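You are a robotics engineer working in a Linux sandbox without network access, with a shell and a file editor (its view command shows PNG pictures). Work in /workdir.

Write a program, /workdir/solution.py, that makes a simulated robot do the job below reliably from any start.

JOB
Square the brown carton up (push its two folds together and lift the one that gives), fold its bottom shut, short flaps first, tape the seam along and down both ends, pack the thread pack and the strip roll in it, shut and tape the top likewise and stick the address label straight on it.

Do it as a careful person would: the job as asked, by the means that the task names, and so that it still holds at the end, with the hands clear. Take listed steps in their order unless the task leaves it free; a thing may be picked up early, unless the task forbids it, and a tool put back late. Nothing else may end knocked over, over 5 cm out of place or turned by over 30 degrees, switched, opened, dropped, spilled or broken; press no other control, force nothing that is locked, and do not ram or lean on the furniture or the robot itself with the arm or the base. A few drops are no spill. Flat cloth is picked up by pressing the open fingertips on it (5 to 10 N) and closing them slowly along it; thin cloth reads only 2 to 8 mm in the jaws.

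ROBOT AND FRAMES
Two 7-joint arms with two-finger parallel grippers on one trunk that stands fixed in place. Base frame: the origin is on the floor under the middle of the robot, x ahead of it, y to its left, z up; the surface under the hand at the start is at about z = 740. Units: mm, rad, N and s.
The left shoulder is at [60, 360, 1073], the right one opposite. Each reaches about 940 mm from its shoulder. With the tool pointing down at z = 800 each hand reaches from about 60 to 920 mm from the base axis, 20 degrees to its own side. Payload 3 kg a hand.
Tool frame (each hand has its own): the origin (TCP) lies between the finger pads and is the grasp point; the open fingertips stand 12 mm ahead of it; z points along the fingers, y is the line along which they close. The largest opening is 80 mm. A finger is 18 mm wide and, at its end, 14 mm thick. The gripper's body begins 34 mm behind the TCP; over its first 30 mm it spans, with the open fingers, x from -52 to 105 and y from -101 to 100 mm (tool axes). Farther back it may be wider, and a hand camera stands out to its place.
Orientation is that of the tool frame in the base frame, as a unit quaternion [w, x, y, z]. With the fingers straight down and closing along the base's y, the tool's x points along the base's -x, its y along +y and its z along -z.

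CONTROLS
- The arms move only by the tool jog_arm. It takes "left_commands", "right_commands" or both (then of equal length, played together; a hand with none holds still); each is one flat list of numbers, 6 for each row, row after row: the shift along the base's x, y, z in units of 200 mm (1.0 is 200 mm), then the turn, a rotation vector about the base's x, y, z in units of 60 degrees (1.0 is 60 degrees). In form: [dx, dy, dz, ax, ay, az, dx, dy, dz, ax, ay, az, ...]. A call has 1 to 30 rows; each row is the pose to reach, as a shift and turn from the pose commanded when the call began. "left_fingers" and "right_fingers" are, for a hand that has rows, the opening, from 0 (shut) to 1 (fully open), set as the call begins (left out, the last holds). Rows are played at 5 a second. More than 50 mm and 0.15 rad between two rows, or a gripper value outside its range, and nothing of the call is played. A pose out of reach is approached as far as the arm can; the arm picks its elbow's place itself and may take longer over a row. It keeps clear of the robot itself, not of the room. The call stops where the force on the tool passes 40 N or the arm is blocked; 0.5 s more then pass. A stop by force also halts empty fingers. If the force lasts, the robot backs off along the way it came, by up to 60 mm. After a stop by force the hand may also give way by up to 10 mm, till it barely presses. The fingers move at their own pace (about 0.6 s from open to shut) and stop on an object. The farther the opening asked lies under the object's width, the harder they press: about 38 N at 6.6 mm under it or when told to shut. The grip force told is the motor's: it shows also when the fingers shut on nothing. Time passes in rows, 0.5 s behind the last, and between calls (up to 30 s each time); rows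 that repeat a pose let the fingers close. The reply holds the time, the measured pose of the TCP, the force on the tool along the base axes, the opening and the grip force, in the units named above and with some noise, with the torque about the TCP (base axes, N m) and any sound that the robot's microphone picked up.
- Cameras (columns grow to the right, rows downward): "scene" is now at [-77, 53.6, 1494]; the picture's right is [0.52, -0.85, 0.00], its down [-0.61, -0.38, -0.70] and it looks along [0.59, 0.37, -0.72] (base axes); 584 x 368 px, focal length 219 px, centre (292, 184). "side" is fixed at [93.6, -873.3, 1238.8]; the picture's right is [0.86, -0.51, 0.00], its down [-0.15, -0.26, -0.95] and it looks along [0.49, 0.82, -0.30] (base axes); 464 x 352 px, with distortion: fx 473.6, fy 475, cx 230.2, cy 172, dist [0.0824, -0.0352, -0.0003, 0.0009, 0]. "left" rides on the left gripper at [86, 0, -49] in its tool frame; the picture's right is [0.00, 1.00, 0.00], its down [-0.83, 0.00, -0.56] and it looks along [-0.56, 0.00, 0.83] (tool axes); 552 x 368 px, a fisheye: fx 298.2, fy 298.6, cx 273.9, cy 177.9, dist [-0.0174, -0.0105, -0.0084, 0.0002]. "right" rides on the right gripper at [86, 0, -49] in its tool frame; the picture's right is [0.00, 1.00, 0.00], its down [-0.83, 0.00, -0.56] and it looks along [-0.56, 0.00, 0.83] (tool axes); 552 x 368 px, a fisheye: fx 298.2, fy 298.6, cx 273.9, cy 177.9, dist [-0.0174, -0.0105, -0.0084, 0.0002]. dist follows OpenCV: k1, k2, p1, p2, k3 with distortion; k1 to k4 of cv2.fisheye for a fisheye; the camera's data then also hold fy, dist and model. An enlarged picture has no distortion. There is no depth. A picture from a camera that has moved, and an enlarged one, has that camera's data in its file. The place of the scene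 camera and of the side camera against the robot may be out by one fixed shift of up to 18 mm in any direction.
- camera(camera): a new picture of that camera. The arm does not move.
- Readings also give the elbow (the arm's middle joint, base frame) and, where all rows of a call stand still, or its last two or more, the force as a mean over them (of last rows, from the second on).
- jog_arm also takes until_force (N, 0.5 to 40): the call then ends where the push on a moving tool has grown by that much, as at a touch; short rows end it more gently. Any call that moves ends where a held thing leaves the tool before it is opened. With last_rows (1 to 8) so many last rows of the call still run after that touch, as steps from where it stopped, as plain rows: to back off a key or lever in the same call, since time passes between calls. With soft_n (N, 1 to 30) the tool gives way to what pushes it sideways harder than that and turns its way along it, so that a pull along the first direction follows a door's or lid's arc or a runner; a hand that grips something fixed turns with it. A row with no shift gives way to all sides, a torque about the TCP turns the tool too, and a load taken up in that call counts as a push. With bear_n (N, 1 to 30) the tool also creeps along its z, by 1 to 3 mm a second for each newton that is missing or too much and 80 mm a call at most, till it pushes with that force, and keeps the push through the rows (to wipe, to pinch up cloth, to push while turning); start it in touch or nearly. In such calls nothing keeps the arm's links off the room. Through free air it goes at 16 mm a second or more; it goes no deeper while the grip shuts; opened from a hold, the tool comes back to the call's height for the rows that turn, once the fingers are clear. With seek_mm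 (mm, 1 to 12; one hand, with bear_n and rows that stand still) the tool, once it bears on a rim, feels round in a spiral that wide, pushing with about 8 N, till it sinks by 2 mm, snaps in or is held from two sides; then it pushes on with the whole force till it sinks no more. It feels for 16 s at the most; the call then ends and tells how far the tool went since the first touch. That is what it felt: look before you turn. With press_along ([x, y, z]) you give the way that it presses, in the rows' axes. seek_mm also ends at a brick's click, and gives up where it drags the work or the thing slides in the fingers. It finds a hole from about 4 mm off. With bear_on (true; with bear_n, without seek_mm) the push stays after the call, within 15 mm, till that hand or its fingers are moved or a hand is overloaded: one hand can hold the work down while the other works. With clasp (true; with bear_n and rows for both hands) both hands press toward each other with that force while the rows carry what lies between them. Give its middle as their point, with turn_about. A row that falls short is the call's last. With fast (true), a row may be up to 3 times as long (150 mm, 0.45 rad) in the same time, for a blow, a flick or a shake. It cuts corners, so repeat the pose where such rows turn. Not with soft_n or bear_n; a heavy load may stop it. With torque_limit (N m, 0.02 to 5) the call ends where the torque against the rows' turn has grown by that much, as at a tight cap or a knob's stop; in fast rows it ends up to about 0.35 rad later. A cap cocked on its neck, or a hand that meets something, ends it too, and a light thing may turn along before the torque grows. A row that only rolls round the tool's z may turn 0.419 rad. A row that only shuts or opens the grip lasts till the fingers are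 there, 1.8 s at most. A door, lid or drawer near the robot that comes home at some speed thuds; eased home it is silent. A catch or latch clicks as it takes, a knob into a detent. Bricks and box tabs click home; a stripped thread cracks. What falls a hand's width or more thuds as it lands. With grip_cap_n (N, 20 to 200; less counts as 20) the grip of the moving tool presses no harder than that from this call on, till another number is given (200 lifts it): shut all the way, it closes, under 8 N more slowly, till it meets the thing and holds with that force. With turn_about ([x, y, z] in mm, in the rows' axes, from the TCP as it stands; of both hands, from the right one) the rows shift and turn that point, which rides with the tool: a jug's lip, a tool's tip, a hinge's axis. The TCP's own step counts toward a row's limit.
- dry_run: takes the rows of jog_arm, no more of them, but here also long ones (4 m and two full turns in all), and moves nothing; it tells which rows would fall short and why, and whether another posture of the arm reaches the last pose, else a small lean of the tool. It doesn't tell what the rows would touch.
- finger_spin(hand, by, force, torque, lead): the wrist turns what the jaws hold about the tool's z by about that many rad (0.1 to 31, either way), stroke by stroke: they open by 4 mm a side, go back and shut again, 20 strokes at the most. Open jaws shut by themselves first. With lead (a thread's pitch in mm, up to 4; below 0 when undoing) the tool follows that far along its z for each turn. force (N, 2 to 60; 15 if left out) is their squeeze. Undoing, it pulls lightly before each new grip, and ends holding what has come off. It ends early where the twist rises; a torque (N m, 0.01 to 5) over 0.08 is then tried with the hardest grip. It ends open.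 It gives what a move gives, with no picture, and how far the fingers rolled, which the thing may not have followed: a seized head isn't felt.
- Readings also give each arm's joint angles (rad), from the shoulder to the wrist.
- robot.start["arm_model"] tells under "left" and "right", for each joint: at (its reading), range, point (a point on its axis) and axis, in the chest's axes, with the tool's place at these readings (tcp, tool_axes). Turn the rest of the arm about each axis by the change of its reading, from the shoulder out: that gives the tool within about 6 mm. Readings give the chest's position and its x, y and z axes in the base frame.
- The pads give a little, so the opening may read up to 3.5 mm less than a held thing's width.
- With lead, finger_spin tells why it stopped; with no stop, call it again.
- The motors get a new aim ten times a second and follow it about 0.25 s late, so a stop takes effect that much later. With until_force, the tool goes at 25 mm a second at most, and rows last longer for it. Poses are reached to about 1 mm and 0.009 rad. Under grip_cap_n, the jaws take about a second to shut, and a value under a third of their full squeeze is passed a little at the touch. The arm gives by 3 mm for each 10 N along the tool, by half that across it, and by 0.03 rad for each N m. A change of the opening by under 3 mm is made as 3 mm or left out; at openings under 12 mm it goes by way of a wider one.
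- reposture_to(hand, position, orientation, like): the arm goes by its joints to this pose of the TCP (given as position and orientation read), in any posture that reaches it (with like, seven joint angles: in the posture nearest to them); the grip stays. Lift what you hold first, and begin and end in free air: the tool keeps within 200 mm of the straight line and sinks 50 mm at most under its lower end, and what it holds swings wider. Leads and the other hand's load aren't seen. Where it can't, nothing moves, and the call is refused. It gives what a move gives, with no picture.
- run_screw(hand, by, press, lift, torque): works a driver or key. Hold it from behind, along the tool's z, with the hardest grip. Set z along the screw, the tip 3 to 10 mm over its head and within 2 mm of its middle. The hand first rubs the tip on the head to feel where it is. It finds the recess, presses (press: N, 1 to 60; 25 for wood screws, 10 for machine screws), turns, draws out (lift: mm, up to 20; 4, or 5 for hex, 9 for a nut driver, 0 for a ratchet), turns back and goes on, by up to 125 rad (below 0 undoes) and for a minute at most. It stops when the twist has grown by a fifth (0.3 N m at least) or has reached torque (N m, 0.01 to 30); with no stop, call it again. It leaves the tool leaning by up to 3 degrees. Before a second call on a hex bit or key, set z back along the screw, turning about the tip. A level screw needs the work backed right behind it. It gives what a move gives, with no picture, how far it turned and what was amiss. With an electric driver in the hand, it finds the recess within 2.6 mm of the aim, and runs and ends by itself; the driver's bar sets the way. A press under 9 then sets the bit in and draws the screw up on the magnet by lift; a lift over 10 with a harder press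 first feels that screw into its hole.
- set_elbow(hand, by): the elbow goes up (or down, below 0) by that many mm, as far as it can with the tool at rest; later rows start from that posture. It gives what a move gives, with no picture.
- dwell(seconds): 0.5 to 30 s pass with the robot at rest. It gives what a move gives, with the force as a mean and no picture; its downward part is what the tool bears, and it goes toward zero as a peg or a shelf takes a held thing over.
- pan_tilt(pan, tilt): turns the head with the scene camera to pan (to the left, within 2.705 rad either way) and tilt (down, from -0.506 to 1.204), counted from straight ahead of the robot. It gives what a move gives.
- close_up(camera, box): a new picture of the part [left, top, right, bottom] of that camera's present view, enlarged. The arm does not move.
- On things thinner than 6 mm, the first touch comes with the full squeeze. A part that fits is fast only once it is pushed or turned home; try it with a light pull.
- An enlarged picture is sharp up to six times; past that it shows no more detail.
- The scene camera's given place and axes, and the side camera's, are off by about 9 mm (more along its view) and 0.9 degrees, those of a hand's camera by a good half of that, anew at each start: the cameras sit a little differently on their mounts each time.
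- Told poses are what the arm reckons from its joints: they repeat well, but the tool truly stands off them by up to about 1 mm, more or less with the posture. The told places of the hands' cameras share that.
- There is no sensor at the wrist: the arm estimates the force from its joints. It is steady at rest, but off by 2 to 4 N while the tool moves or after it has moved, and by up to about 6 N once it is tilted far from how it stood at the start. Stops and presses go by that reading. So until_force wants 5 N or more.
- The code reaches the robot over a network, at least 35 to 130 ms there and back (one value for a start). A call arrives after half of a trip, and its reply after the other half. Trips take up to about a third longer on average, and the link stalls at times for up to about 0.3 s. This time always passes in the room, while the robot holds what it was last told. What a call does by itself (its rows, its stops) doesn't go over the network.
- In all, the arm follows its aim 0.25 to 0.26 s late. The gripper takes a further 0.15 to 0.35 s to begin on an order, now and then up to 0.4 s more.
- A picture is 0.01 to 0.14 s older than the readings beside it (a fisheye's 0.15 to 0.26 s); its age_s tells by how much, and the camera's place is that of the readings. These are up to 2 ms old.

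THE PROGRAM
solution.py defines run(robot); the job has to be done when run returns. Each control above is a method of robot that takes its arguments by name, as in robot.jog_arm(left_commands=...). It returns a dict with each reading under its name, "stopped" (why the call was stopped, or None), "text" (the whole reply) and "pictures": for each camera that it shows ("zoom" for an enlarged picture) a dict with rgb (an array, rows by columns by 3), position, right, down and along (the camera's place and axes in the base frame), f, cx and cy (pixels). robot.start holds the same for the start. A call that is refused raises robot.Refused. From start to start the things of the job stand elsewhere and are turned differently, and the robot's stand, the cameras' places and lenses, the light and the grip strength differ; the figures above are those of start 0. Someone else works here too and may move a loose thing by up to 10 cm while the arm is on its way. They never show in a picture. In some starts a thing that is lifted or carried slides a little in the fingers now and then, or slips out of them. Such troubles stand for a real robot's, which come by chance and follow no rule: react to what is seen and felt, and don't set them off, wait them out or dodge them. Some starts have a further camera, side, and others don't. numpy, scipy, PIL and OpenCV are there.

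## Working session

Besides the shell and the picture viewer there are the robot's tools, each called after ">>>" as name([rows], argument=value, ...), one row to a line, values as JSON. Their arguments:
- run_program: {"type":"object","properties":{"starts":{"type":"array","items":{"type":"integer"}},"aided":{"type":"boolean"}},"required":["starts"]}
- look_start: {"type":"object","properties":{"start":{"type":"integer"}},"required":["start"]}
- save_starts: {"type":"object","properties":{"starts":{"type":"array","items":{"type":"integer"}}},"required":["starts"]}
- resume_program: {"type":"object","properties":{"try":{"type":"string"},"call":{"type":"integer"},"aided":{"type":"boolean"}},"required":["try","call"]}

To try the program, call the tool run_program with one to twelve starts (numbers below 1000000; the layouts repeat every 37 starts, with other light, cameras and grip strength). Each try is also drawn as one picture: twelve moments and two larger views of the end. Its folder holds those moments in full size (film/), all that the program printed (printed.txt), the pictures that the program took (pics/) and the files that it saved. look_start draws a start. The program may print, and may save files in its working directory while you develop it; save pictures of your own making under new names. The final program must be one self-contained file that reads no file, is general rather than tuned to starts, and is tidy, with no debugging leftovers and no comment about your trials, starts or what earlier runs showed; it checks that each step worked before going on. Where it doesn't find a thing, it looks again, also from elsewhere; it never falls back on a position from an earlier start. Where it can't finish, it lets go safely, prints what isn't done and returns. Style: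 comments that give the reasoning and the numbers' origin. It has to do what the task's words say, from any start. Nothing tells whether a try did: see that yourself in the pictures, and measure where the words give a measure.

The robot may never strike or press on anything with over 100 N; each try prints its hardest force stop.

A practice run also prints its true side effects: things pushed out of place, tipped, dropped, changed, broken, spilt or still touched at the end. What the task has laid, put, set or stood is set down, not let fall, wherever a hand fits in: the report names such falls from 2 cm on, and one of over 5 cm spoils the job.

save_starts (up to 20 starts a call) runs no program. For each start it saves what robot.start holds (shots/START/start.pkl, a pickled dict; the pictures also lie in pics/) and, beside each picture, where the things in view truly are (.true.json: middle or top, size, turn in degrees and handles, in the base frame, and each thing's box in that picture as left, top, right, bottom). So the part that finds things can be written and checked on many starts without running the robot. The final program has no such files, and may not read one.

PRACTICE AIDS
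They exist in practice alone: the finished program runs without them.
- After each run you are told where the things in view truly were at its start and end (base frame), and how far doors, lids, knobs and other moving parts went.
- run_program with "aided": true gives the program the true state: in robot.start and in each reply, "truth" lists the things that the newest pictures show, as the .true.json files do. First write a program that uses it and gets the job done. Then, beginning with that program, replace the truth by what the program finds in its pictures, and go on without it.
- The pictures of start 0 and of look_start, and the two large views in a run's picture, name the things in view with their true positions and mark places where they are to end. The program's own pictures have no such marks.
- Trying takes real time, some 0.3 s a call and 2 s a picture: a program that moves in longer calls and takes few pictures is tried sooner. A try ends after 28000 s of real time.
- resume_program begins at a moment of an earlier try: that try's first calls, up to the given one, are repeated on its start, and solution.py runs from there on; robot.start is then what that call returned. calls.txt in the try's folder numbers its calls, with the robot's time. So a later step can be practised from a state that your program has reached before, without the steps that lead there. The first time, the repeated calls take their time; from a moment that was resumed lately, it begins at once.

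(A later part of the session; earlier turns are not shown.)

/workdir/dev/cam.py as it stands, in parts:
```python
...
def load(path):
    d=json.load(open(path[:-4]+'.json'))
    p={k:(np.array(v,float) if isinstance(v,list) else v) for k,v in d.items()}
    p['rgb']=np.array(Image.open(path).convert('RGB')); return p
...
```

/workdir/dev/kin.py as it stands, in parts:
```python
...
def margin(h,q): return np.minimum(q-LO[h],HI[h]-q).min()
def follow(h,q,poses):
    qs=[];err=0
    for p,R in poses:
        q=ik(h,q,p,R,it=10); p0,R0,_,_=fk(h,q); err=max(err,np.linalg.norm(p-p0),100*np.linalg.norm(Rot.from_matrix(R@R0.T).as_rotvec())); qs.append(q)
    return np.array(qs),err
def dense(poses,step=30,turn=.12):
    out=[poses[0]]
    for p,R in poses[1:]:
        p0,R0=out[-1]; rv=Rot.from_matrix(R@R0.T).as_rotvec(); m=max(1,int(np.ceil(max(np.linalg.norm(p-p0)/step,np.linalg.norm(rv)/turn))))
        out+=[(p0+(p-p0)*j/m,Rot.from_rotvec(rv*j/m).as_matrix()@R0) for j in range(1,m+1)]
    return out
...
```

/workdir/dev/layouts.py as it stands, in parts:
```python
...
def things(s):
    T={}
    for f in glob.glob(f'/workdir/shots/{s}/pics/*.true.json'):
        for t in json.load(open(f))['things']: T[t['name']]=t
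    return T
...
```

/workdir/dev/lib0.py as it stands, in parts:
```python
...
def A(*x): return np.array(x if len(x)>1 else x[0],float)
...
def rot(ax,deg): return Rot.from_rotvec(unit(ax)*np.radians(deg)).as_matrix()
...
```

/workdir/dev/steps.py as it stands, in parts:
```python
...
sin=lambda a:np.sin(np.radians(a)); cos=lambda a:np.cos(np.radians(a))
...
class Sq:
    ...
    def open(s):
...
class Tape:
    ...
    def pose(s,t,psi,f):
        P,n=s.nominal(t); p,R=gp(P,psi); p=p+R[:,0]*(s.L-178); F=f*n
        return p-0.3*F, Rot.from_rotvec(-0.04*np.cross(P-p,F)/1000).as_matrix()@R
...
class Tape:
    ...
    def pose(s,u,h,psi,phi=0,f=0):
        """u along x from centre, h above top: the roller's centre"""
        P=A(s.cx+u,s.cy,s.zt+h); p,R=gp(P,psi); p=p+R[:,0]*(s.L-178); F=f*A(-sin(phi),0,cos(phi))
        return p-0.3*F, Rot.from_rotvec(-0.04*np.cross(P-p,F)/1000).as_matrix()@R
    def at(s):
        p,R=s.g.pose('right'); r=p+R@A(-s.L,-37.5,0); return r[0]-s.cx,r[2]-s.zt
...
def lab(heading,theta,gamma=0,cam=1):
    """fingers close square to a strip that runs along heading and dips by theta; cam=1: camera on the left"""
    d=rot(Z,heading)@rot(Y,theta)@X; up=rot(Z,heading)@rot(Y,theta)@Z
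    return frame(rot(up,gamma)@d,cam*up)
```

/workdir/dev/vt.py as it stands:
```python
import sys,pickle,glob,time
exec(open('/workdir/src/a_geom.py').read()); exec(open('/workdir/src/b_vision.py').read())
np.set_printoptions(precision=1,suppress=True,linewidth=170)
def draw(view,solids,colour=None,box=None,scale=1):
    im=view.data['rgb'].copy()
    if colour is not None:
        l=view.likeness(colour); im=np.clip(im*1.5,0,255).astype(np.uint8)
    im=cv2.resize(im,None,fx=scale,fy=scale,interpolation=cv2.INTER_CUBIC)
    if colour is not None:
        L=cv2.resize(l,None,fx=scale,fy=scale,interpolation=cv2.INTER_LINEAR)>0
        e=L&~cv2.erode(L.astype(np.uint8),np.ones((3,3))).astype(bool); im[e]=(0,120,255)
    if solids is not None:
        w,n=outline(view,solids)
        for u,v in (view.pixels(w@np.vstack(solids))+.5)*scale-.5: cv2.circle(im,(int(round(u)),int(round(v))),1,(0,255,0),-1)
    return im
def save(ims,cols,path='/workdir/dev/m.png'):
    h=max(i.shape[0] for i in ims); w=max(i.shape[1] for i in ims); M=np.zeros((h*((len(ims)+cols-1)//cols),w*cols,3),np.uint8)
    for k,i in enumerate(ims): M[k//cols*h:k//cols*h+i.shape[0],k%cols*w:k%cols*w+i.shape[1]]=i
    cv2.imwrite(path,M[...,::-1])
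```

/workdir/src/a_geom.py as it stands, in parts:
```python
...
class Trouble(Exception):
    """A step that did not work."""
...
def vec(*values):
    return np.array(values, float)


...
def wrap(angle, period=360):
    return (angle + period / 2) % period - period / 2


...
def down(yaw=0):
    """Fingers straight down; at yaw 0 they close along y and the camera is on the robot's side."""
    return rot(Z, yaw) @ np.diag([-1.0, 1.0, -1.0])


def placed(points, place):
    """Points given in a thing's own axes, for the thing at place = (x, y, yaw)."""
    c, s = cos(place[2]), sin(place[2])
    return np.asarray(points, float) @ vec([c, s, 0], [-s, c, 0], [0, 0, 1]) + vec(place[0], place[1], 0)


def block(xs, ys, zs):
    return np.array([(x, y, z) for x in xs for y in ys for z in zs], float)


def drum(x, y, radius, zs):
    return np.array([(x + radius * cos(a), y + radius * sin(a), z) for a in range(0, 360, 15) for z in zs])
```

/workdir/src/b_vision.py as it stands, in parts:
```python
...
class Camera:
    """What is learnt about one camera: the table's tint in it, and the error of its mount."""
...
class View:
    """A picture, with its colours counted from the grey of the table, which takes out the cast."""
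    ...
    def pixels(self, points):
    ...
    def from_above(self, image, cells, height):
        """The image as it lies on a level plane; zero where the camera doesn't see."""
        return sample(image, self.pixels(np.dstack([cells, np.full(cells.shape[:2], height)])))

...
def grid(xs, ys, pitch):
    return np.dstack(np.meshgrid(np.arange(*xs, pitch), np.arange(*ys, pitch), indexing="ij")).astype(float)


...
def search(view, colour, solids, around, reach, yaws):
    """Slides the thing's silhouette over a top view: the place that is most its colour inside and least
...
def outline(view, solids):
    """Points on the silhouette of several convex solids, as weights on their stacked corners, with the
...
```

View /workdir/dev/m.png

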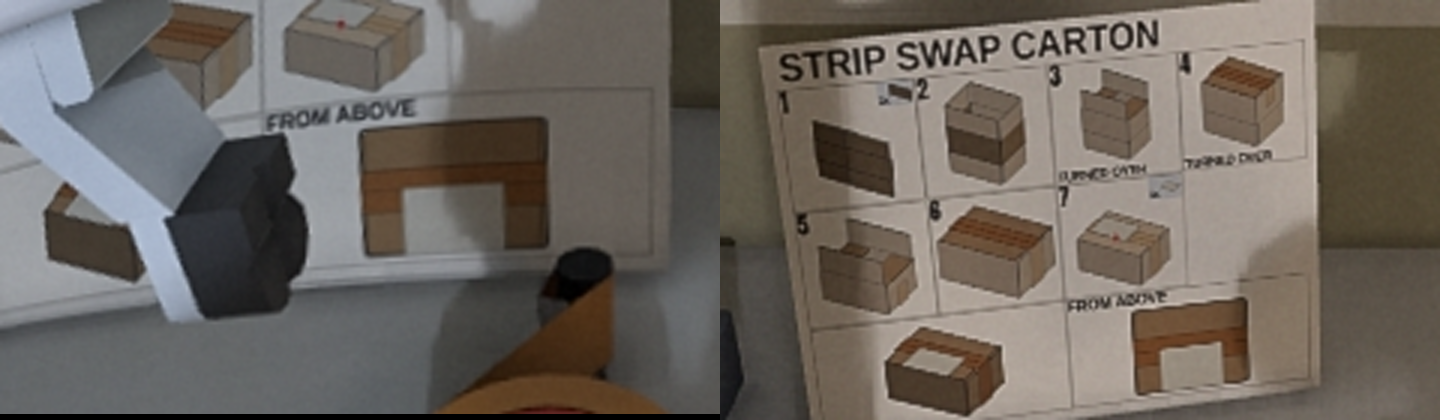

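```bash
cd /workdir; cat runs/*/log.jsonl | python3 -c "
import sys,json,collections,re
c=collections.Counter(); h=collections.Counter()
for l in sys.stdin:
    try: d=json.loads(l)
    except: continue
    s=d['r'].get('stopped')
    if s: c[re.sub(r'[\d.]+','#',s)[:200]]+=1
    for t in d['r']['text'].split('\n'):
        if not t.startswith(('clock','left_','right_','chest','head pan','left joints','right joints','stops so far','hardest')): h[re.sub(r'-?[\d.]+','#',t)[:230]]+=1
for k,v in c.most_common(): print(v,k)
print()
for k,v in h.most_common(30): print(v,k)
print(d['r'].keys())
"; cat > dev/t1.py <<'E'
exec(open('/workdir/dev/vt.py').read())
sys.path.insert(0,'/workdir/dev'); from layouts import things
GUN=[block((-153,-28),(-27.3,-5.3),(757,781)),drum(31.5,9.7,36,(793,795))]
for s in range(37):
    st=pickle.load(open(f'shots/{s}/start.pkl','rb')); v=View(st['pictures']['scene'],Camera()); T=things(s)
    p,m=search(v,red,GUN,vec(650,-300),vec(270,200),range(-50,70,5))
    g=T.get('red tape gun'); G=(g['centre'][:2],g['yaw']) if g else (p.round(),round(m,2))
    cells=grid((100,900),(250,750),4); a=v.from_above(np.dstack([v.red,v.blue,v.light,v.usable]),cells,740)
    col=np.median(a[(cells[:,0,0]>400)&(cells[:,0,0]<850)],0); ok=(col[:,1]<-.17)&(col[:,3]>.9)&(cells[0,:,1]>440)
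    print(s,'gun',G,'wall',cells[0,ok.argmax(),1] if ok.any() else None,'pack',T['thread pack']['centre'][:2],T['thread pack']['yaw'],'roll',T['strip roll']['centre'][:2],'label',T['address label']['centre'][:2],T['address label']['yaw']+90)
E
python3 dev/t1.py
```

```text
10 stopped in row # (right hand): the force on the tool passed its limit at # N (the readings are from after the stop); the commanded pose is now the measured one
9 stopped in row # (left hand): the force on the tool passed its limit at # N (the readings are from after the stop); the commanded pose is now the measured one
2 stopped in row # (right hand): the force on the tool changed by as much as was asked; the commanded pose now lies on the row's line, as far along as the tool got

553 taken
113 # times; it has an f, cx and cy of its own
30 left hand out of reach, approached as far as the arm can: row #
17 heard: rip
15 right hand out of reach, approached as far as the arm can: row # (row #: joint #, # at its end (# is at the shoulder); short by # mm and # rad)
10 right hand out of reach, approached as far as the arm can: row # (row #: joint # at its end (# is at the shoulder); short by # mm and # rad)
10 stopped in row # (right hand): the force on the tool passed its limit at # N (the readings are from after the stop); the commanded pose is now the measured one
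9 stopped in row # (left hand): the force on the tool passed its limit at # N (the readings are from after the stop); the commanded pose is now the measured one
6 heard: rip, rip
5 left hand out of reach, approached as far as the arm can: row # (row #: joint #, # at its end (# is at the shoulder); short by # mm and # rad)
3 heard: snap
2 heard: rip, rip, rip
2 stopped in row # (right hand): the force on the tool changed by as much as was asked; the commanded pose now lies on the row's line, as far along as the tool got
1 right hand out of reach, approached as far as the arm can: row # (row #: joint #, #, # at its end (# is at the shoulder); short by # mm and # rad)
1 right hand would fall short: row #, # (row #: joint #, # at its end (# is at the shoulder); short by # mm and # rad; no clear posture reaches the last pose from here; it does with the tool turned by [#, #, #] rad about the base ax
dict_keys(['stopped', 'text', 'clock', 'left_position', 'left_orientation', 'left_force', 'left_torque', 'left_opening', 'left_grip_force', 'left_joint angles', 'left_elbow', 'right_position', 'right_orientation', 'right_force', 'right_torque', 'right_opening', 'right_grip_force', 'right_joint angles', 'right_elbow', 'chest position', 'chest axes', 'head pan, tilt', 'truth', 'arm_model', "left joints allow a turn about the tool's z of", "right joints allow a turn about the tool's z of", 'taken'])
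0 gun (array([ 782., -353.,    0.]), np.float32(0.74)) wall 554.0 pack [651.0, 403.0] 15.0 roll [630.0, 268.0] label [785.0, 252.0] 11.0
1 gun ([708.0, -309.0], 21.0) wall 558.0 pack [607.0, 349.0] -176.0 roll [660.0, 248.0] label [892.0, 237.0] 2.0
2 gun ([768.0, -380.0], -1.0) wall 530.0 pack [590.0, 222.0] -59.0 roll [719.0, 98.0] label [749.0, 266.0] -30.0
3 gun (array([ 731., -341.,   15.]), np.float32(0.83)) wall 598.0 pack [578.0, 353.0] 93.0 roll [729.0, 386.0] label [921.0, 322.0] -22.0
4 gun ([695.0, -384.0], 35.0) wall 590.0 pack [641.0, 269.0] 51.0 roll [637.0, 410.0] label [779.0, 258.0] 4.0
5 gun (array([ 638., -398.,   35.]), np.float32(0.86)) wall 570.0 pack [660.0, 242.0] -135.0 roll [649.0, 352.0] label [835.0, 250.0] -8.0
6 gun ([638.0, -219.0], 5.0) wall 630.0 pack [636.0, 417.0] -1.0 roll [675.0, 326.0] label [808.0, 402.0] -13.0
7 gun ([642.0, -349.0], 31.0) wall 538.0 pack [599.0, 278.0] -176.0 roll [729.0, 147.0] label [881.0, 262.0] -9.0
8 gun (array([ 746., -395.,    0.]), np.float32(0.78)) wall 554.0 pack [696.0, 313.0] -117.0 roll [648.0, 175.0] label [846.0, 242.0] -5.0
9 gun ([654.0, -271.0], 11.0) wall 606.0 pack [598.0, 414.0] -64.0 roll [784.0, 158.0] label [845.0, 319.0] -18.0
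10 gun ([633.0, -314.0], -8.0) wall 622.0 pack [539.0, 451.0] -92.0 roll [731.0, 447.0] label [775.0, 305.0] 0.0
11 gun (array([ 791., -383.,    0.]), np.float32(0.81)) wall 554.0 pack [635.0, 247.0] -116.0 roll [763.0, 218.0] label [773.0, 365.0] 10.0
12 gun (array([ 728., -329.,   30.]), np.float32(0.77)) wall 594.0 pack [553.0, 395.0] 39.0 roll [732.0, 265.0] label [896.0, 324.0] -22.0
13 gun ([523.0, -324.0], -14.0) wall 538.0 pack [460.0, 223.0] -54.0 roll [413.0, 332.0] label [726.0, 297.0] -10.0
14 gun (array([ 743., -419.,   15.]), np.float32(0.81)) wall 526.0 pack [633.0, 261.0] 146.0 roll [536.0, 391.0] label [789.0, 267.0] 27.0
15 gun (array([ 746., -377.,   -5.]), np.float32(0.78)) wall 554.0 pack [479.0, 334.0] -77.0 roll [562.0, 255.0] label [686.0, 255.0] 12.0
16 gun ([661.0, -310.0], 11.0) wall 602.0 pack [524.0, 247.0] 58.0 roll [687.0, 449.0] label [794.0, 379.0] 4.0
17 gun ([599.0, -334.0], -3.0) wall 558.0 pack [649.0, 334.0] -62.0 roll [526.0, 283.0] label [778.0, 250.0] 15.0
18 gun (array([ 812., -284.,    0.]), np.float32(0.3)) wall 670.0 pack [402.0, 239.0] -134.0 roll [730.0, 448.0] label [711.0, 310.0] -8.0
19 gun (array([ 701., -329.,    0.]), np.float32(0.81)) wall 606.0 pack [668.0, 348.0] -64.0 roll [538.0, 302.0] label [868.0, 304.0] 10.0
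20 gun ([573.0, -272.0], 26.0) wall 546.0 pack [565.0, 357.0] 48.0 roll [445.0, 277.0] label [735.0, 292.0] -10.0
21 gun (array([ 863., -395.,   -5.]), np.float32(0.61)) wall 574.0 pack [664.0, 250.0] -151.0 roll [603.0, 389.0] label [816.0, 273.0] -6.0
22 gun ([684.0, -318.0], 12.0) wall 606.0 pack [601.0, 247.0] 115.0 roll [772.0, 213.0] label [815.0, 361.0] 9.0
23 gun (array([ 737., -353.,   10.]), np.float32(0.84)) wall 594.0 pack [605.0, 313.0] -172.0 roll [739.0, 280.0] label [845.0, 362.0] 17.0
24 gun (array([ 764., -317.,  -10.]), np.float32(0.81)) wall 630.0 pack [504.0, 389.0] 107.0 roll [456.0, 222.0] label [706.0, 319.0] 24.0
25 gun (array([ 587., -353.,    0.]), np.float32(0.87)) wall 574.0 pack [551.0, 348.0] 120.0 roll [486.0, 175.0] label [763.0, 254.0] 32.0
26 gun (array([ 767., -362.,   -5.]), np.float32(0.79)) wall 558.0 pack [592.0, 269.0] 63.0 roll [412.0, 242.0] label [726.0, 273.0] -27.0
27 gun (array([ 716., -341.,    0.]), np.float32(0.76)) wall 586.0 pack [612.0, 226.0] 165.0 roll [421.0, 191.0] label [734.0, 256.0] -3.0
28 gun (array([ 635., -398.,  -10.]), np.float32(0.86)) wall 546.0 pack [573.0, 335.0] 64.0 roll [603.0, 214.0] label [716.0, 273.0] 1.0
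29 gun (array([ 827., -326.,   15.]), np.float32(0.71)) wall 610.0 pack [474.0, 316.0] 138.0 roll [669.0, 328.0] label [760.0, 373.0] -1.0
30 gun ([662.0, -274.0], 29.0) wall 598.0 pack [716.0, 277.0] -72.0 roll [606.0, 427.0] label [822.0, 323.0] -22.0
31 gun (array([ 770., -329.,   20.]), np.float32(0.79)) wall 582.0 pack [691.0, 377.0] 1.0 roll [476.0, 244.0] label [838.0, 356.0] 30.0
32 gun ([794.0, -326.0], 12.0) wall 614.0 pack [754.0, 388.0] 20.0 roll [545.0, 310.0] label [927.0, 294.0] 4.0
33 gun (array([ 767., -305.,   -5.]), np.float32(0.75)) wall 626.0 pack [655.0, 309.0] -44.0 roll [491.0, 242.0] label [788.0, 355.0] 19.0
34 gun (array([ 650., -380.,   10.]), np.float32(0.84)) wall 558.0 pack [733.0, 397.0] -56.0 roll [595.0, 288.0] label [841.0, 243.0] 17.0
35 gun (array([ 836., -356.,    0.]), np.float32(0.79)) wall 574.0 pack [647.0, 423.0] 77.0 roll [466.0, 188.0] label [759.0, 256.0] 1.0
36 gun ([639.0, -337.0], -12.0) wall 658.0 pack [566.0, 339.0] 78.0 roll [476.0, 318.0] label [706.0, 315.0] 8.0
```

```bash
cd /workdir; cat runs/034_start5/solution.py | head -20; cat > dev/t2.py <<'E'
import sys; sys.path.insert(0,'/workdir/dev')
from steps import *
from layouts import things
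np.set_printoptions(precision=2)
def near(h,pose,q0):
    q=np.array(q0,float)
    for _ in range(40):
        p,R,J,_=kin.jac(h,q); e=np.r_[(pose[0]-p)/1000,Rot.from_matrix(pose[1]@R.T).as_rotvec()]
        Ji=J.T@np.linalg.inv(J@J.T+1e-4*np.eye(6)); dq=Ji@e+.3*(np.eye(7)-Ji@J)@(q0-q); dq*=min(1,.4/np.abs(dq).max()); q=np.clip(q+dq,kin.LO[h],kin.HI[h])
    return q
def ev(poses,like):
    P=kin.dense(poses); q=near('left',P[0],A(like)); qs,err=kin.follow('left',q,P); pts=np.array([kin.fk('left',x)[2] for x in qs])
    return err,min(kin.margin('left',x) for x in qs),pts[:,2:4,1].max(),pts[:,3:6,2].min(),qs
like=[-0.06,0.64,0.33,1.9,-2.04,0.69,0.45]
if __name__=='__main__':
  for s in range(37):
    t=things(s)['address label']; hd=t['yaw']+90; d=rot(Z,hd)@X; P=A(t['centre'])-48*d; o=[]
    for gam in (20,float(np.clip(22-hd,10,45))):
        R=lab(hd,38,gam); R2=lab(0,38,gam); E=A(435+57,90,835.5)
        path=[(P-70*d+110*Z,R),(P-50*d+3*Z,R),(P+3*Z,R),(P+22*Z,R),(P-60*d+200*Z,R),(E+A(-75,0,130),R2),(E+A(-103,0,27),R2),(E+A(-140,0,40),R2)]
        e,m,ey,z,qs=ev(path,like); o.append('g%2d err %.0f marg %.2f ey %.0f'%(gam,e,m,ey))
    print(s,t['centre'][:2],hd,' | '.join(o),qs[-1] if s%6==0 else '')
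E
python3 dev/t2.py
```

```text
import sys,time; sys.path.insert(0,'/workdir/dev')
from steps import *
def run(robot):
    g=Rig(robot)
    try:
        C=A(490,0,904.5)
        go(g,[pairF(C,200,90,85)],log=False,lf=80,rf=80)
        P=pairV(C,140,110)
        repost(g,'right',P['right'],[0.3,0,0,2.3,0,1,0.3]); repost(g,'left',P['left'],[-0.3,0,0,2.3,0,1,-0.3])
        go(g,[pairV(C,130,40)],step=20); tr(g); g.pic('side'); print('RESUME',g.n)
        for y,z in((110,40),(95,38),(82,33),(82,20),(82,8),(82,0),(82,-8),(82,-14),(82,-20),(82,-26)):
            st=go(g,[pairV(C,y,z)],step=4,hold=2); tr(g)
            if st: break
        g.pic('side'); g.pic('left')
        go(g,[pairV(C,82,30)],step=10,hold=2); tr(g)
    except Fail as e: print('FAIL',e)
0 [785.0, 252.0] 11.0 g20 err 0 marg 0.36 ey 369 | g11 err 0 marg 0.29 ey 375 [ 0.18  0.02  0.81  2.74 -1.6   0.87  0.93]
1 [892.0, 237.0] 2.0 g20 err 0 marg 0.36 ey 382 | g20 err 0 marg 0.36 ey 382 
2 [749.0, 266.0] -30.0 g20 err 4 marg 0.00 ey 520 | g45 err 0 marg 0.42 ey 378 
3 [921.0, 322.0] -22.0 g20 err 0 marg 0.31 ey 464 | g44 err 0 marg 0.63 ey 392 
4 [779.0, 258.0] 4.0 g20 err 0 marg 0.36 ey 373 | g18 err 0 marg 0.35 ey 374 
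5 [835.0, 250.0] -8.0 g20 err 0 marg 0.36 ey 386 | g30 err 0 marg 0.46 ey 375 
6 [808.0, 402.0] -13.0 g20 err 0 marg 0.09 ey 457 | g35 err 0 marg 0.44 ey 407 [ 0.36  0.27  0.76  2.52 -1.22  1.35  0.78]
7 [881.0, 262.0] -9.0 g20 err 0 marg 0.36 ey 393 | g31 err 0 marg 0.47 ey 381 
8 [846.0, 242.0] -5.0 g20 err 0 marg 0.36 ey 381 | g27 err 0 marg 0.43 ey 376 
9 [845.0, 319.0] -18.0 g20 err 0 marg 0.20 ey 444 | g40 err 0 marg 0.57 ey 387 
10 [775.0, 305.0] 0.0 g20 err 0 marg 0.36 ey 386 | g22 err 0 marg 0.38 ey 383 
11 [773.0, 365.0] 10.0 g20 err 0 marg 0.36 ey 390 | g12 err 0 marg 0.30 ey 399 
12 [896.0, 324.0] -22.0 g20 err 0 marg 0.22 ey 470 | g44 err 0 marg 0.62 ey 390 [ 0.43  0.37  0.71  2.41 -1.13  1.52  0.76]
13 [726.0, 297.0] -10.0 g20 err 0 marg 0.33 ey 389 | g32 err 0 marg 0.46 ey 376 
14 [789.0, 267.0] 27.0 g20 err 0 marg 0.36 ey 367 | g10 err 0 marg 0.29 ey 370 
15 [686.0, 255.0] 12.0 g20 err 0 marg 0.36 ey 369 | g10 err 0 marg 0.29 ey 372 
16 [794.0, 379.0] 4.0 g20 err 0 marg 0.36 ey 401 | g18 err 0 marg 0.35 ey 404 
17 [778.0, 250.0] 15.0 g20 err 0 marg 0.36 ey 368 | g10 err 0 marg 0.29 ey 373 
18 [711.0, 310.0] -8.0 g20 err 0 marg 0.34 ey 387 | g30 err 0 marg 0.43 ey 377 [ 0.32  0.22  0.78  2.57 -1.28  1.25  0.79]
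19 [868.0, 304.0] 10.0 g20 err 0 marg 0.36 ey 385 | g12 err 0 marg 0.30 ey 394 
20 [735.0, 292.0] -10.0 g20 err 0 marg 0.35 ey 389 | g32 err 0 marg 0.47 ey 375 
21 [816.0, 273.0] -6.0 g20 err 0 marg 0.36 ey 388 | g28 err 0 marg 0.44 ey 378 
22 [815.0, 361.0] 9.0 g20 err 0 marg 0.36 ey 394 | g13 err 0 marg 0.31 ey 403 
23 [845.0, 362.0] 17.0 g20 err 0 marg 0.36 ey 391 | g10 err 0 marg 0.29 ey 402 
24 [706.0, 319.0] 24.0 g20 err 0 marg 0.36 ey 369 | g10 err 0 marg 0.29 ey 374 [ 0.21  0.02  0.78  2.75 -1.62  0.85  0.95]
25 [763.0, 254.0] 32.0 g20 err 0 marg 0.36 ey 367 | g10 err 0 marg 0.29 ey 368 
26 [726.0, 273.0] -27.0 g20 err 8 marg 0.00 ey 480 | g45 err 0 marg 0.48 ey 374 
27 [734.0, 256.0] -3.0 g20 err 0 marg 0.36 ey 374 | g25 err 0 marg 0.41 ey 370 
28 [716.0, 273.0] 1.0 g20 err 0 marg 0.36 ey 373 | g21 err 0 marg 0.37 ey 372 
29 [760.0, 373.0] -1.0 g20 err 0 marg 0.36 ey 401 | g23 err 0 marg 0.39 ey 397 
30 [822.0, 323.0] -22.0 g20 err 0 marg 0.05 ey 467 | g44 err 0 marg 0.54 ey 386 [ 0.42  0.37  0.72  2.41 -1.13  1.52  0.76]
31 [838.0, 356.0] 30.0 g20 err 0 marg 0.36 ey 380 | g10 err 0 marg 0.29 ey 390 
32 [927.0, 294.0] 4.0 g20 err 0 marg 0.36 ey 396 | g18 err 0 marg 0.35 ey 398 
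33 [788.0, 355.0] 19.0 g20 err 0 marg 0.36 ey 383 | g10 err 0 marg 0.29 ey 393 
34 [841.0, 243.0] 17.0 g20 err 0 marg 0.36 ey 369 | g10 err 0 marg 0.29 ey 376 
35 [759.0, 256.0] 1.0 g20 err 0 marg 0.36 ey 373 | g21 err 0 marg 0.37 ey 372 
36 [706.0, 315.0] 8.0 g20 err 0 marg 0.36 ey 375 | g14 err 0 marg 0.31 ey 380 [ 0.24  0.05  0.78  2.72 -1.53  0.92  0.9 ]
```

```bash
cd /workdir/src; cat > c_things.py <<'E'

# ---------------------------------------------------------------- the things

class Thing:
    """What to look for: its colour, its shape (z from the floor), how it may be turned, and the hand that
    looks at it from `back` before and `above` over it."""

    def __init__(self, name, colour, solids, yaws, hand, back, above):
        self.name, self.colour, self.solids, self.yaws = name, colour, solids, yaws
        self.hand, self.back = hand, back
        self.top = max(s[:, 2].max() for s in solids)
        self.look_height = self.top + above


# At yaw 0 the flat carton's folds lie left and right, and its bottom flaps point at the robot. It has
# two layers, each a long wall (200, flaps out to 116) and a short one (140, flaps out to 112).
FLAT = Thing("carton", brown, [block((-116, 116), (-170, 30), (749, 752.5)), block((-112, 112), (30, 170), (744, 749)),
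                               block((-116, 116), (-30, 170), (740, 743.5)), block((-112, 112), (-170, -30), (742, 746))],
             range(-90, 90, 5), LEFT, 114, 290)
PACK = Thing("thread pack", purple, [block((-52.5, 52.5), (-19, 19), (740, 790))], range(-90, 90, 10), LEFT, 35, 190)
ROLL = Thing("strip roll", orange, [drum(0, 0, 27, (740, 756)), drum(0, 0, 27, (775, 791))], [0], LEFT, 35, 190)
# The gun's red parts, handle and hub, about the place where the handle is gripped.
GUN = Thing("tape gun", red, [block((-115.5, 9.5), (-11, 11), (757, 781)), drum(69, 26, 36, (793, 795))],
            range(-90, 90, 5), RIGHT, 60, 220)
LABEL = Thing("address label", white, [block((-57, 57), (-38, 38), (814.5, 815))], range(-60, 61, 5), LEFT, 50, 170)
GUN_BODY = [block((-116, 10), (-11, 11), (740, 781)), drum(69, 26, 57, (740, 798)), block((60, 192), (-52, 0), (740, 798))]
FEEDER = [block((-57, 86), (-60, 60), (740, 815))]

HALF_LONG, HALF_WIDE = 103.5, 73.5      # the squared carton's outside; the card is 3.5 thick
LONG_HINGE, SHORT_HINGE, FLAP = 46, 42, 70      # hinges from the middle of the walls, and a flap's length
ON_FLAPS, ON_BOTTOM = 856.0, 787.75     # height of that middle, bottom up on open flaps and upright


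def standing(middle, place, flaps):
    """The carton with its seam along its own x, and its upper flaps (two short, two long) at these
    angles: 0 is upright and 90 shut."""
    solids = [block((-HALF_LONG, HALF_LONG), (-HALF_WIDE, HALF_WIDE), (TABLE, middle + LONG_HINGE))]
    for angle, way in zip(flaps, (0, 180, 90, 270)):
        out, half, hinge = (101.75, 68, SHORT_HINGE) if way % 180 == 0 else (71.75, 100, LONG_HINGE)
        flap = block((-1.75, 1.75), (-half, half), (0, FLAP)) @ rot(Y, angle) + vec(out, 0, middle + hinge)
        solids.append(placed(flap, (0, 0, way)))
    return [placed(s, place) for s in solids]


def tube(place, angle):
    """The opened carton on its front wall, the side walls at this angle to the table."""
    foot = block((-114, 114), (-HALF_LONG, HALF_LONG), (TABLE,))
    return [placed(np.vstack([foot, foot + vec(0, -140 * cos(angle), 7 + 140 * sin(angle))]), place)]

E
cat > d_arms.py <<'E'

# ---------------------------------------------------------------- moving

def mirrored(pose):
    """The right hand's twin of a pose of the left hand."""
    flip = np.diag([1.0, -1.0, 1.0])
    return flip @ pose[0], flip @ pose[1] @ flip


def pair(pose):
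    return {LEFT: pose, RIGHT: mirrored(pose)}


class Arms:
    """The robot's controls in terms of poses: (position, rotation matrix), either of which may be None
    to keep it. With `at`, poses are given in the axes of a thing that stands at that place."""

    def __init__(self, robot):
        self.robot, self.now, self.heard = robot, dict(robot.start), ""
        self.aim = {hand: self.pose(hand) for hand, _ in SIDES}

    def call(self, name, **arguments):
        reply = getattr(self.robot, name)(**arguments)
        self.now.update(reply)
        self.heard += "".join(line for line in reply["text"].splitlines() if line.startswith("heard"))
        return reply

    def pose(self, hand):
        w, x, y, z = self.now[hand + "_orientation"]
        return vec(*self.now[hand + "_position"]), Rotation.from_quat([x, y, z, w]).as_matrix()

    def opening(self, hand):
        return self.now[hand + "_opening"]

    def force(self, hand):
        return vec(*self.now[hand + "_force"])

    @staticmethod
    def absolute(pose, at, last):
        return (last[0] if pose[0] is None else placed(pose[0], at),
                last[1] if pose[1] is None else rot(Z, at[2]) @ pose[1])

    def move(self, *waypoints, at=(0, 0, 0), step=40, turn=8, hold=0, fingers=None, **options):
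        """Moves straight through the waypoints ({hand: pose}) by at most `step` and `turn` a row, and
        waits `hold` rows. True if a touch that was asked for ended it."""
        hands = [hand for hand, _ in SIDES if any(hand in w for w in waypoints)]
        rows = [{hand: self.aim[hand] for hand in hands}]
        for waypoint in waypoints:
            ways = {}
            for hand, (p, r) in rows[-1].items():
                to_p, to_r = self.absolute(waypoint.get(hand, (None, None)), at, (p, r))
                ways[hand] = p, r, to_p - p, Rotation.from_matrix(to_r @ r.T).as_rotvec()
            count = max(1, int(np.ceil(max(max(np.linalg.norm(shift) / step, np.degrees(np.linalg.norm(spin)) / turn)
                                           for _, _, shift, spin in ways.values()) - 1e-6)))
            rows += [{hand: (p + shift * k, Rotation.from_rotvec(spin * k).as_matrix() @ r)
                      for hand, (p, r, shift, spin) in ways.items()} for k in np.arange(1, count + 1) / count]
        rows = rows[1:] + rows[-1:] * hold
        if fingers is not None:
            options.update({hand + "_fingers": min(fingers / 80, 1) for hand in hands})
        for part in np.array_split(np.array(rows), np.ceil(len(rows) / 30)):
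            for hand in hands:
                p0, r0 = self.aim[hand]
                options[hand + "_commands"] = [float(v) for p, r in (row[hand] for row in part) for v in (
                    *(p - p0) / 200, *Rotation.from_matrix(r @ r0.T).as_rotvec() / (np.pi / 3))]
            reply = self.call("jog_arm", **options)
            self.aim.update(part[-1])
            if reply["stopped"]:
                self.aim = {hand: self.pose(hand) for hand, _ in SIDES}
                if "as much as was asked" in reply["stopped"]:
                    return True
                raise Trouble(reply["stopped"])
            for hand in hands:
                if "out of reach" in reply["text"] and np.linalg.norm(self.pose(hand)[0] - self.aim[hand][0]) > 5:
                    self.aim[hand] = self.pose(hand)
                    raise Trouble(f"the {hand} hand doesn't reach its pose")
        return False

    def go(self, hand, *poses, **options):
        return self.move(*({hand: pose} for pose in poses), **options)

    def shift(self, hands, by, **options):
        return self.move({hand: (self.aim[hand][0] + by, None) for hand in hands}, **options)

    def rise(self, hands, height):
        ways = {hand: (vec(*self.aim[hand][0][:2], height), None) for hand in hands if self.aim[hand][0][2] < height - 1}
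        if ways:
            self.move(ways)

    def grip(self, hand, opening, **options):
        self.go(hand, (None, None), fingers=opening, hold=4, **options)
        return self.opening(hand)

    def swing(self, hand, pose, like, at=(0, 0, 0)):
        """Goes by the joints, into the posture nearest to `like`."""
        position, turn = self.aim[hand] = self.absolute(pose, at, self.aim[hand])
        x, y, z, w = Rotation.from_matrix(turn).as_quat().tolist()
        reply = self.call("reposture_to", hand=hand, position=position.tolist(), orientation=[w, x, y, z], like=like)
        if reply["stopped"]:
            self.aim = {hand: self.pose(hand) for hand, _ in SIDES}
            raise Trouble(reply["stopped"])


# Postures (the same numbers serve either arm). All keep the elbow in, as there is a wall on the left.
UPRIGHT = [0.0, -0.2, 0.0, 2.3, 0.0, 1.0, 0.0]
LOOKING = [-0.5, -0.3, 0.0, 2.3, 0.0, 1.2, -2.1]
CLASPING = [0.18, 0.3, 0.01, 2.6, 1.97, 1.18, -0.59]
TIPPING = [0.14, 0.44, -0.03, 2.5, 2.0, 1.5, -1.4]
FOLDING = [0.1, 0.4, 0.0, 2.4, 1.6, 1.3, 0.3]
TAPING = [0.45, 1.0, -0.4, 1.3, 2.0, 1.57, 1.4]
PEELING = [-0.06, 0.64, 0.33, 1.9, -2.04, 0.69, 0.45]
REST = pair((vec(400, 380, 1080), down()))      # out of the head's view of the table


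# ---------------------------------------------------------------- poses of the hands at the carton
# A fingertip ends 12 beyond the TCP and is 18 wide, hence the 12s and 9s.

def from_hinge(angle, across, height):
    """A point of the carton's cross-section while it is pushed open, from the left hinge of its bottom
    wall. The right fold stays over one spot, so that wall slides to the right."""
    return vec(0, 170 - 140 * (1 - cos(min(angle, 90))) - across, TABLE + 3.5 + height)


def pusher(angle, press, lift, lean):
    """The left hand against the foot of the left wall, leaning away so that the wall misses its body."""
    finger, side = vec(sin(lean), -cos(lean)), vec(cos(lean), sin(lean))
    height = -2.5 + 12 * cos(lean) + 9 * sin(lean)
    tip, body = vec(0, height) + 9 * side + 12 * finger, vec(0, height) + 50 * side - 45 * finger
    by_tip = -tip[0] - 3.5 * sin(angle) - np.tan(np.radians(lean)) * min(tip[1], 0)
    by_body = (vec(-sin(angle), cos(angle)) @ body - 3.5) / sin(angle)
    return from_hinge(angle, min(by_tip, by_body) + press, height + lift), rot(X, -lean) @ down(-90)


def lifter(angle, press, lift):
    """The right hand against the right fold, which rises as the carton opens."""
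    return from_hinge(angle, 209 + 140 * cos(angle) + 3.5 * sin(angle) - press,
                      4 + 140 * sin(angle) - 3.5 * cos(angle) + lift), down(90)


def bender(angle, press, gap):
    """The right hand astride that fold, 50 open: one fingertip on the top wall, one at the side wall."""
    square, lean = min(angle, 90), np.interp(angle, (100, 125), (15, 0))
    height = 140 * sin(square) + 3.5 + gap - 50 * sin(15)
    fold = vec(200 + 140 * cos(square) + 3.5 * sin(square), 140 * sin(square) - 3.5 * cos(square))
    across = max(fold[0] - (fold[1] - height) * np.tan(np.radians(15)), 200 + (3.5 + height * cos(square)) / sin(square))
    upper = (vec(across - press, height) + 50 * vec(-cos(15), sin(15))
             + 140 * vec(cos(angle) - cos(square), sin(angle) - sin(square)))
    tcp = upper - 25 * vec(-cos(lean), sin(lean)) + 12 * vec(sin(lean), cos(lean))
    return from_hinge(angle, *tcp), rot(X, lean) @ down()


def slanted(out, height, slant):
    """Both hands from the sides, fingertips at this place, `slant` off the vertical, cameras on top."""
    turn = rot(X, -slant) @ down(90)
    return pair((vec(0, out, height) - 12 * turn[:, 2], turn))


def at_long_flaps(middle, out, up, slant):
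    return slanted(71.75 + out, middle + LONG_HINGE + up, slant)


def spreading(angle):
    """Fingertips (out, up from the hinge), slanted by 45, that bend a long flap outward by this angle:
    first the finger's side leads the flap's edge, then its tip takes over, 50 from the hinge."""
    along, normal = vec(sin(angle), cos(angle)), vec(-cos(angle), sin(angle))
    if angle < 45:
        return (FLAP * along + 1.75 * normal - np.interp(angle, (0, 45), (13, 20)) * vec(sin(45), cos(45))
                - 9 * vec(cos(45), -sin(45)))
    return 50 * along + (1.75 + 9 * cos(angle - 45)) * normal


def folding(angle, reach=50):
    """Fingertips, slanted by 70, that hold a long flap at this angle from outside."""
    along, normal = vec(-sin(angle), cos(angle)), vec(cos(angle), sin(angle))
    if angle < -70:
        return FLAP * along + 1.75 * normal - (FLAP - reach) * vec(sin(70), cos(70)) + 9 * vec(cos(70), -sin(70))
    return reach * along + (1.75 + 9 * abs(cos(angle + 70))) * normal


def peeling(skew):
    """Fingers that dip by 38 towards the label's end, `skew` off its length, closing on its faces."""
    ahead, up = rot(Y, 38) @ X, rot(Y, 38) @ Z
    finger = rot(up, skew) @ ahead
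    return np.column_stack([np.cross(up, finger), up, finger])

E
cat > /workdir/dev/hook.py <<'E'


# ================= dev hook =================
import pickle, json, sys, time
np.set_printoptions(precision=1, suppress=True, linewidth=200)
_call = Arms.call
DEV = {"n": 0, "ey": 0, "F": 0}
def _logged(self, name, **k):
    r = _call(self, name, **k); DEV["n"] += 1
    DEV["ey"] = max(DEV["ey"], self.now["left_elbow"][1])
    with open("log.jsonl", "a") as f:
        f.write(json.dumps({"n": DEV["n"], "name": name, "args": k, "r": {a: b for a, b in r.items() if a not in ("pictures", "arm_model")}}, default=lambda o: np.asarray(o).tolist()) + "\n")
    keep = [l for l in r["text"].split("\n") if not l.startswith(("clock", "left_", "right_", "chest", "head pan", "left joints", "right joints", "stops so far", "hardest", "taken", "heard: rip")) and "f, cx and cy" not in l]
    keep = [l for l in keep if "as much as was asked" not in l]
    if keep: print("  #%d" % DEV["n"], name, " | ".join(keep)[:220])
    if self.now["left_elbow"][1] > 415 and name != "camera": print("  #%d ELBOW" % DEV["n"], self.now["left_elbow"], self.now["left_position"])
    return r
Arms.call = _logged
def _truth(job): return {t["name"]: t for t in job.arms.now.get("truth", [])}
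def dbg(job, tag, *a):
    T = _truth(job); c = T.get("brown carton")
    o = " C %s y%s t%s" % (c["centre"], c["yaw"], c["tilt"]) if c else ""
    o += " " + " ".join("%s:%d" % ("".join(w[0] for w in n.split()[2:]), t["now"]) for n, t in sorted(T.items()) if "now" in t)
    print("  #%d" % DEV["n"], tag, *a, "||" + o if T else "")
def _wrap(name, f):
    old = getattr(Job, name)
    def new(self, *a, **k):
        r = old(self, *a, **k); f(self, r, *a, **k); return r
    setattr(Job, name, new)
_fit = fit
def fit(views, colour, shape, guess, doubt, *a, **k):
    r = _fit(views, colour, shape, guess, doubt, *a, **k); DEV["fit"] = r
    ims = []
    for v in views:
        im = np.clip(v.data["rgb"] * 1.4, 0, 255).astype(np.uint8); S = shape(r[0]); w, n = outline(v, S)
        for u, vv in v.pixels(w @ np.vstack(S)):
            if 0 <= u < im.shape[1] - 1 and 0 <= vv < im.shape[0] - 1: im[int(round(vv)), int(round(u))] = (0, 255, 0)
        ims.append(im)
    cv2.imwrite("fit_%03d.png" % DEV["n"], np.hstack(ims)[..., ::-1])
    return r
def _spot(job, r, thing, *a, **k):
    t = _truth(job).get({"carton": "brown carton", "tape gun": "red tape gun"}.get(thing.name, thing.name)); e = ""
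    if t and r is not None:
        c = vec(*t["centre"][:2]); y = t["yaw"]
        if thing is FLAT: c = c + 70 * vec(cos(y), sin(y))
        if thing is GUN: c = placed(vec(-37.5, -16.3, 0), (*c, y))[:2]
        e = "err %s" % vec(*(r[:2] - c), wrap(r[2] - y, 90) if thing is not ROLL else 0)
    print("  #%d spot" % DEV["n"], thing.name, r, "share %.2f" % DEV.get("fit", (0, 0))[1], e)
_wrap("spot", _spot)
for _n in ("measure", "calibrate"):
    _wrap(_n, lambda job, r, *a, _n=_n, **k: dbg(job, _n, DEV["fit"][0], "share %.2f" % DEV["fit"][1]))
def run(robot):
    job = Job(robot); first = 0
    if RESUME:
        first, state, aim, DEV["n"] = pickle.load(open(RESUME, "rb"))
        for c, (t, m) in state.pop("cams").items(): job.cameras[c].tint, job.cameras[c].mount = t, m
        things = {t.name: t for t in (FLAT, PACK, ROLL, GUN, LABEL)}
        state["where"] = {things[k]: v for k, v in state["where"].items()}
        state["held"] = {h: things[k] for h, k in state["held"].items()}
        job.__dict__.update(state); job.arms.aim = aim
    for i, (what, step) in enumerate(job.steps()):
        if i < first: continue
        if i > UNTIL: break
        state = {k: v for k, v in job.__dict__.items() if k not in ("arms", "cameras", "where", "held")}
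        state["cams"] = {c: (v.tint, v.mount) for c, v in job.cameras.items()}
        state["where"] = {k.name: v for k, v in job.where.items()}
        state["held"] = {h: k.name for h, k in job.held.items()}
        pickle.dump((i, state, job.arms.aim, DEV["n"]), open("state_%d.pkl" % i, "wb"))
        print("STEP", i, what, "@", DEV["n"], "t=%.0f" % job.arms.now["clock"], "ey %.0f" % DEV["ey"]); DEV["ey"] = 0
        try:
            step()
        except (Trouble, robot.Refused) as e:
            import traceback; traceback.print_exc(limit=-4, file=sys.stdout)
            print("FAILED", what, e, "@", DEV["n"])
            if LETGO: job.let_go()
            break
    print("END @", DEV["n"], "ey %.0f" % DEV["ey"])
E
cat > /workdir/dev/mk.py <<'E'
# usage: mk.py [final] | mk.py until [run step]
import sys,glob,pickle,os
src=''.join(open(f).read() for f in sorted(glob.glob('/workdir/src/*.py')))
if sys.argv[1]=='final':
    src=''.join(l for l in src.splitlines(True) if 'dbg(' not in l)
else:
    res=None
    if len(sys.argv)>2:
        res=glob.glob('/workdir/runs/%s*/state_%s.pkl'%(sys.argv[2],sys.argv[3]))[0]; print(res,'call',pickle.load(open(res,'rb'))[3])
    src+='\nRESUME=%r; UNTIL=%s; LETGO=%s\n'%(res,sys.argv[1],bool(os.environ.get('LETGO')))+open('/workdir/dev/hook.py').read()
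open('/workdir/solution.py','w').write(src); compile(src,'solution.py','exec')
E
grep -n "resum" /workdir/runs/055_start5/calls.txt | head -3; head -5 /workdir/runs/055_start5/calls.txt; tail -2 /workdir/runs/055_start5/calls.txt; ls /workdir/runs/055_start5
```

```text
1 1.2 s pan_tilt
2 4.5 s jog_arm
3 6.0 s jog_arm
4 8.2 s jog_arm
5 9.2 s jog_arm
310 449.9 s close_up
311 450.1 s camera
calls.txt
film
film.png
log.jsonl
pics
printed.txt
solution.py
```

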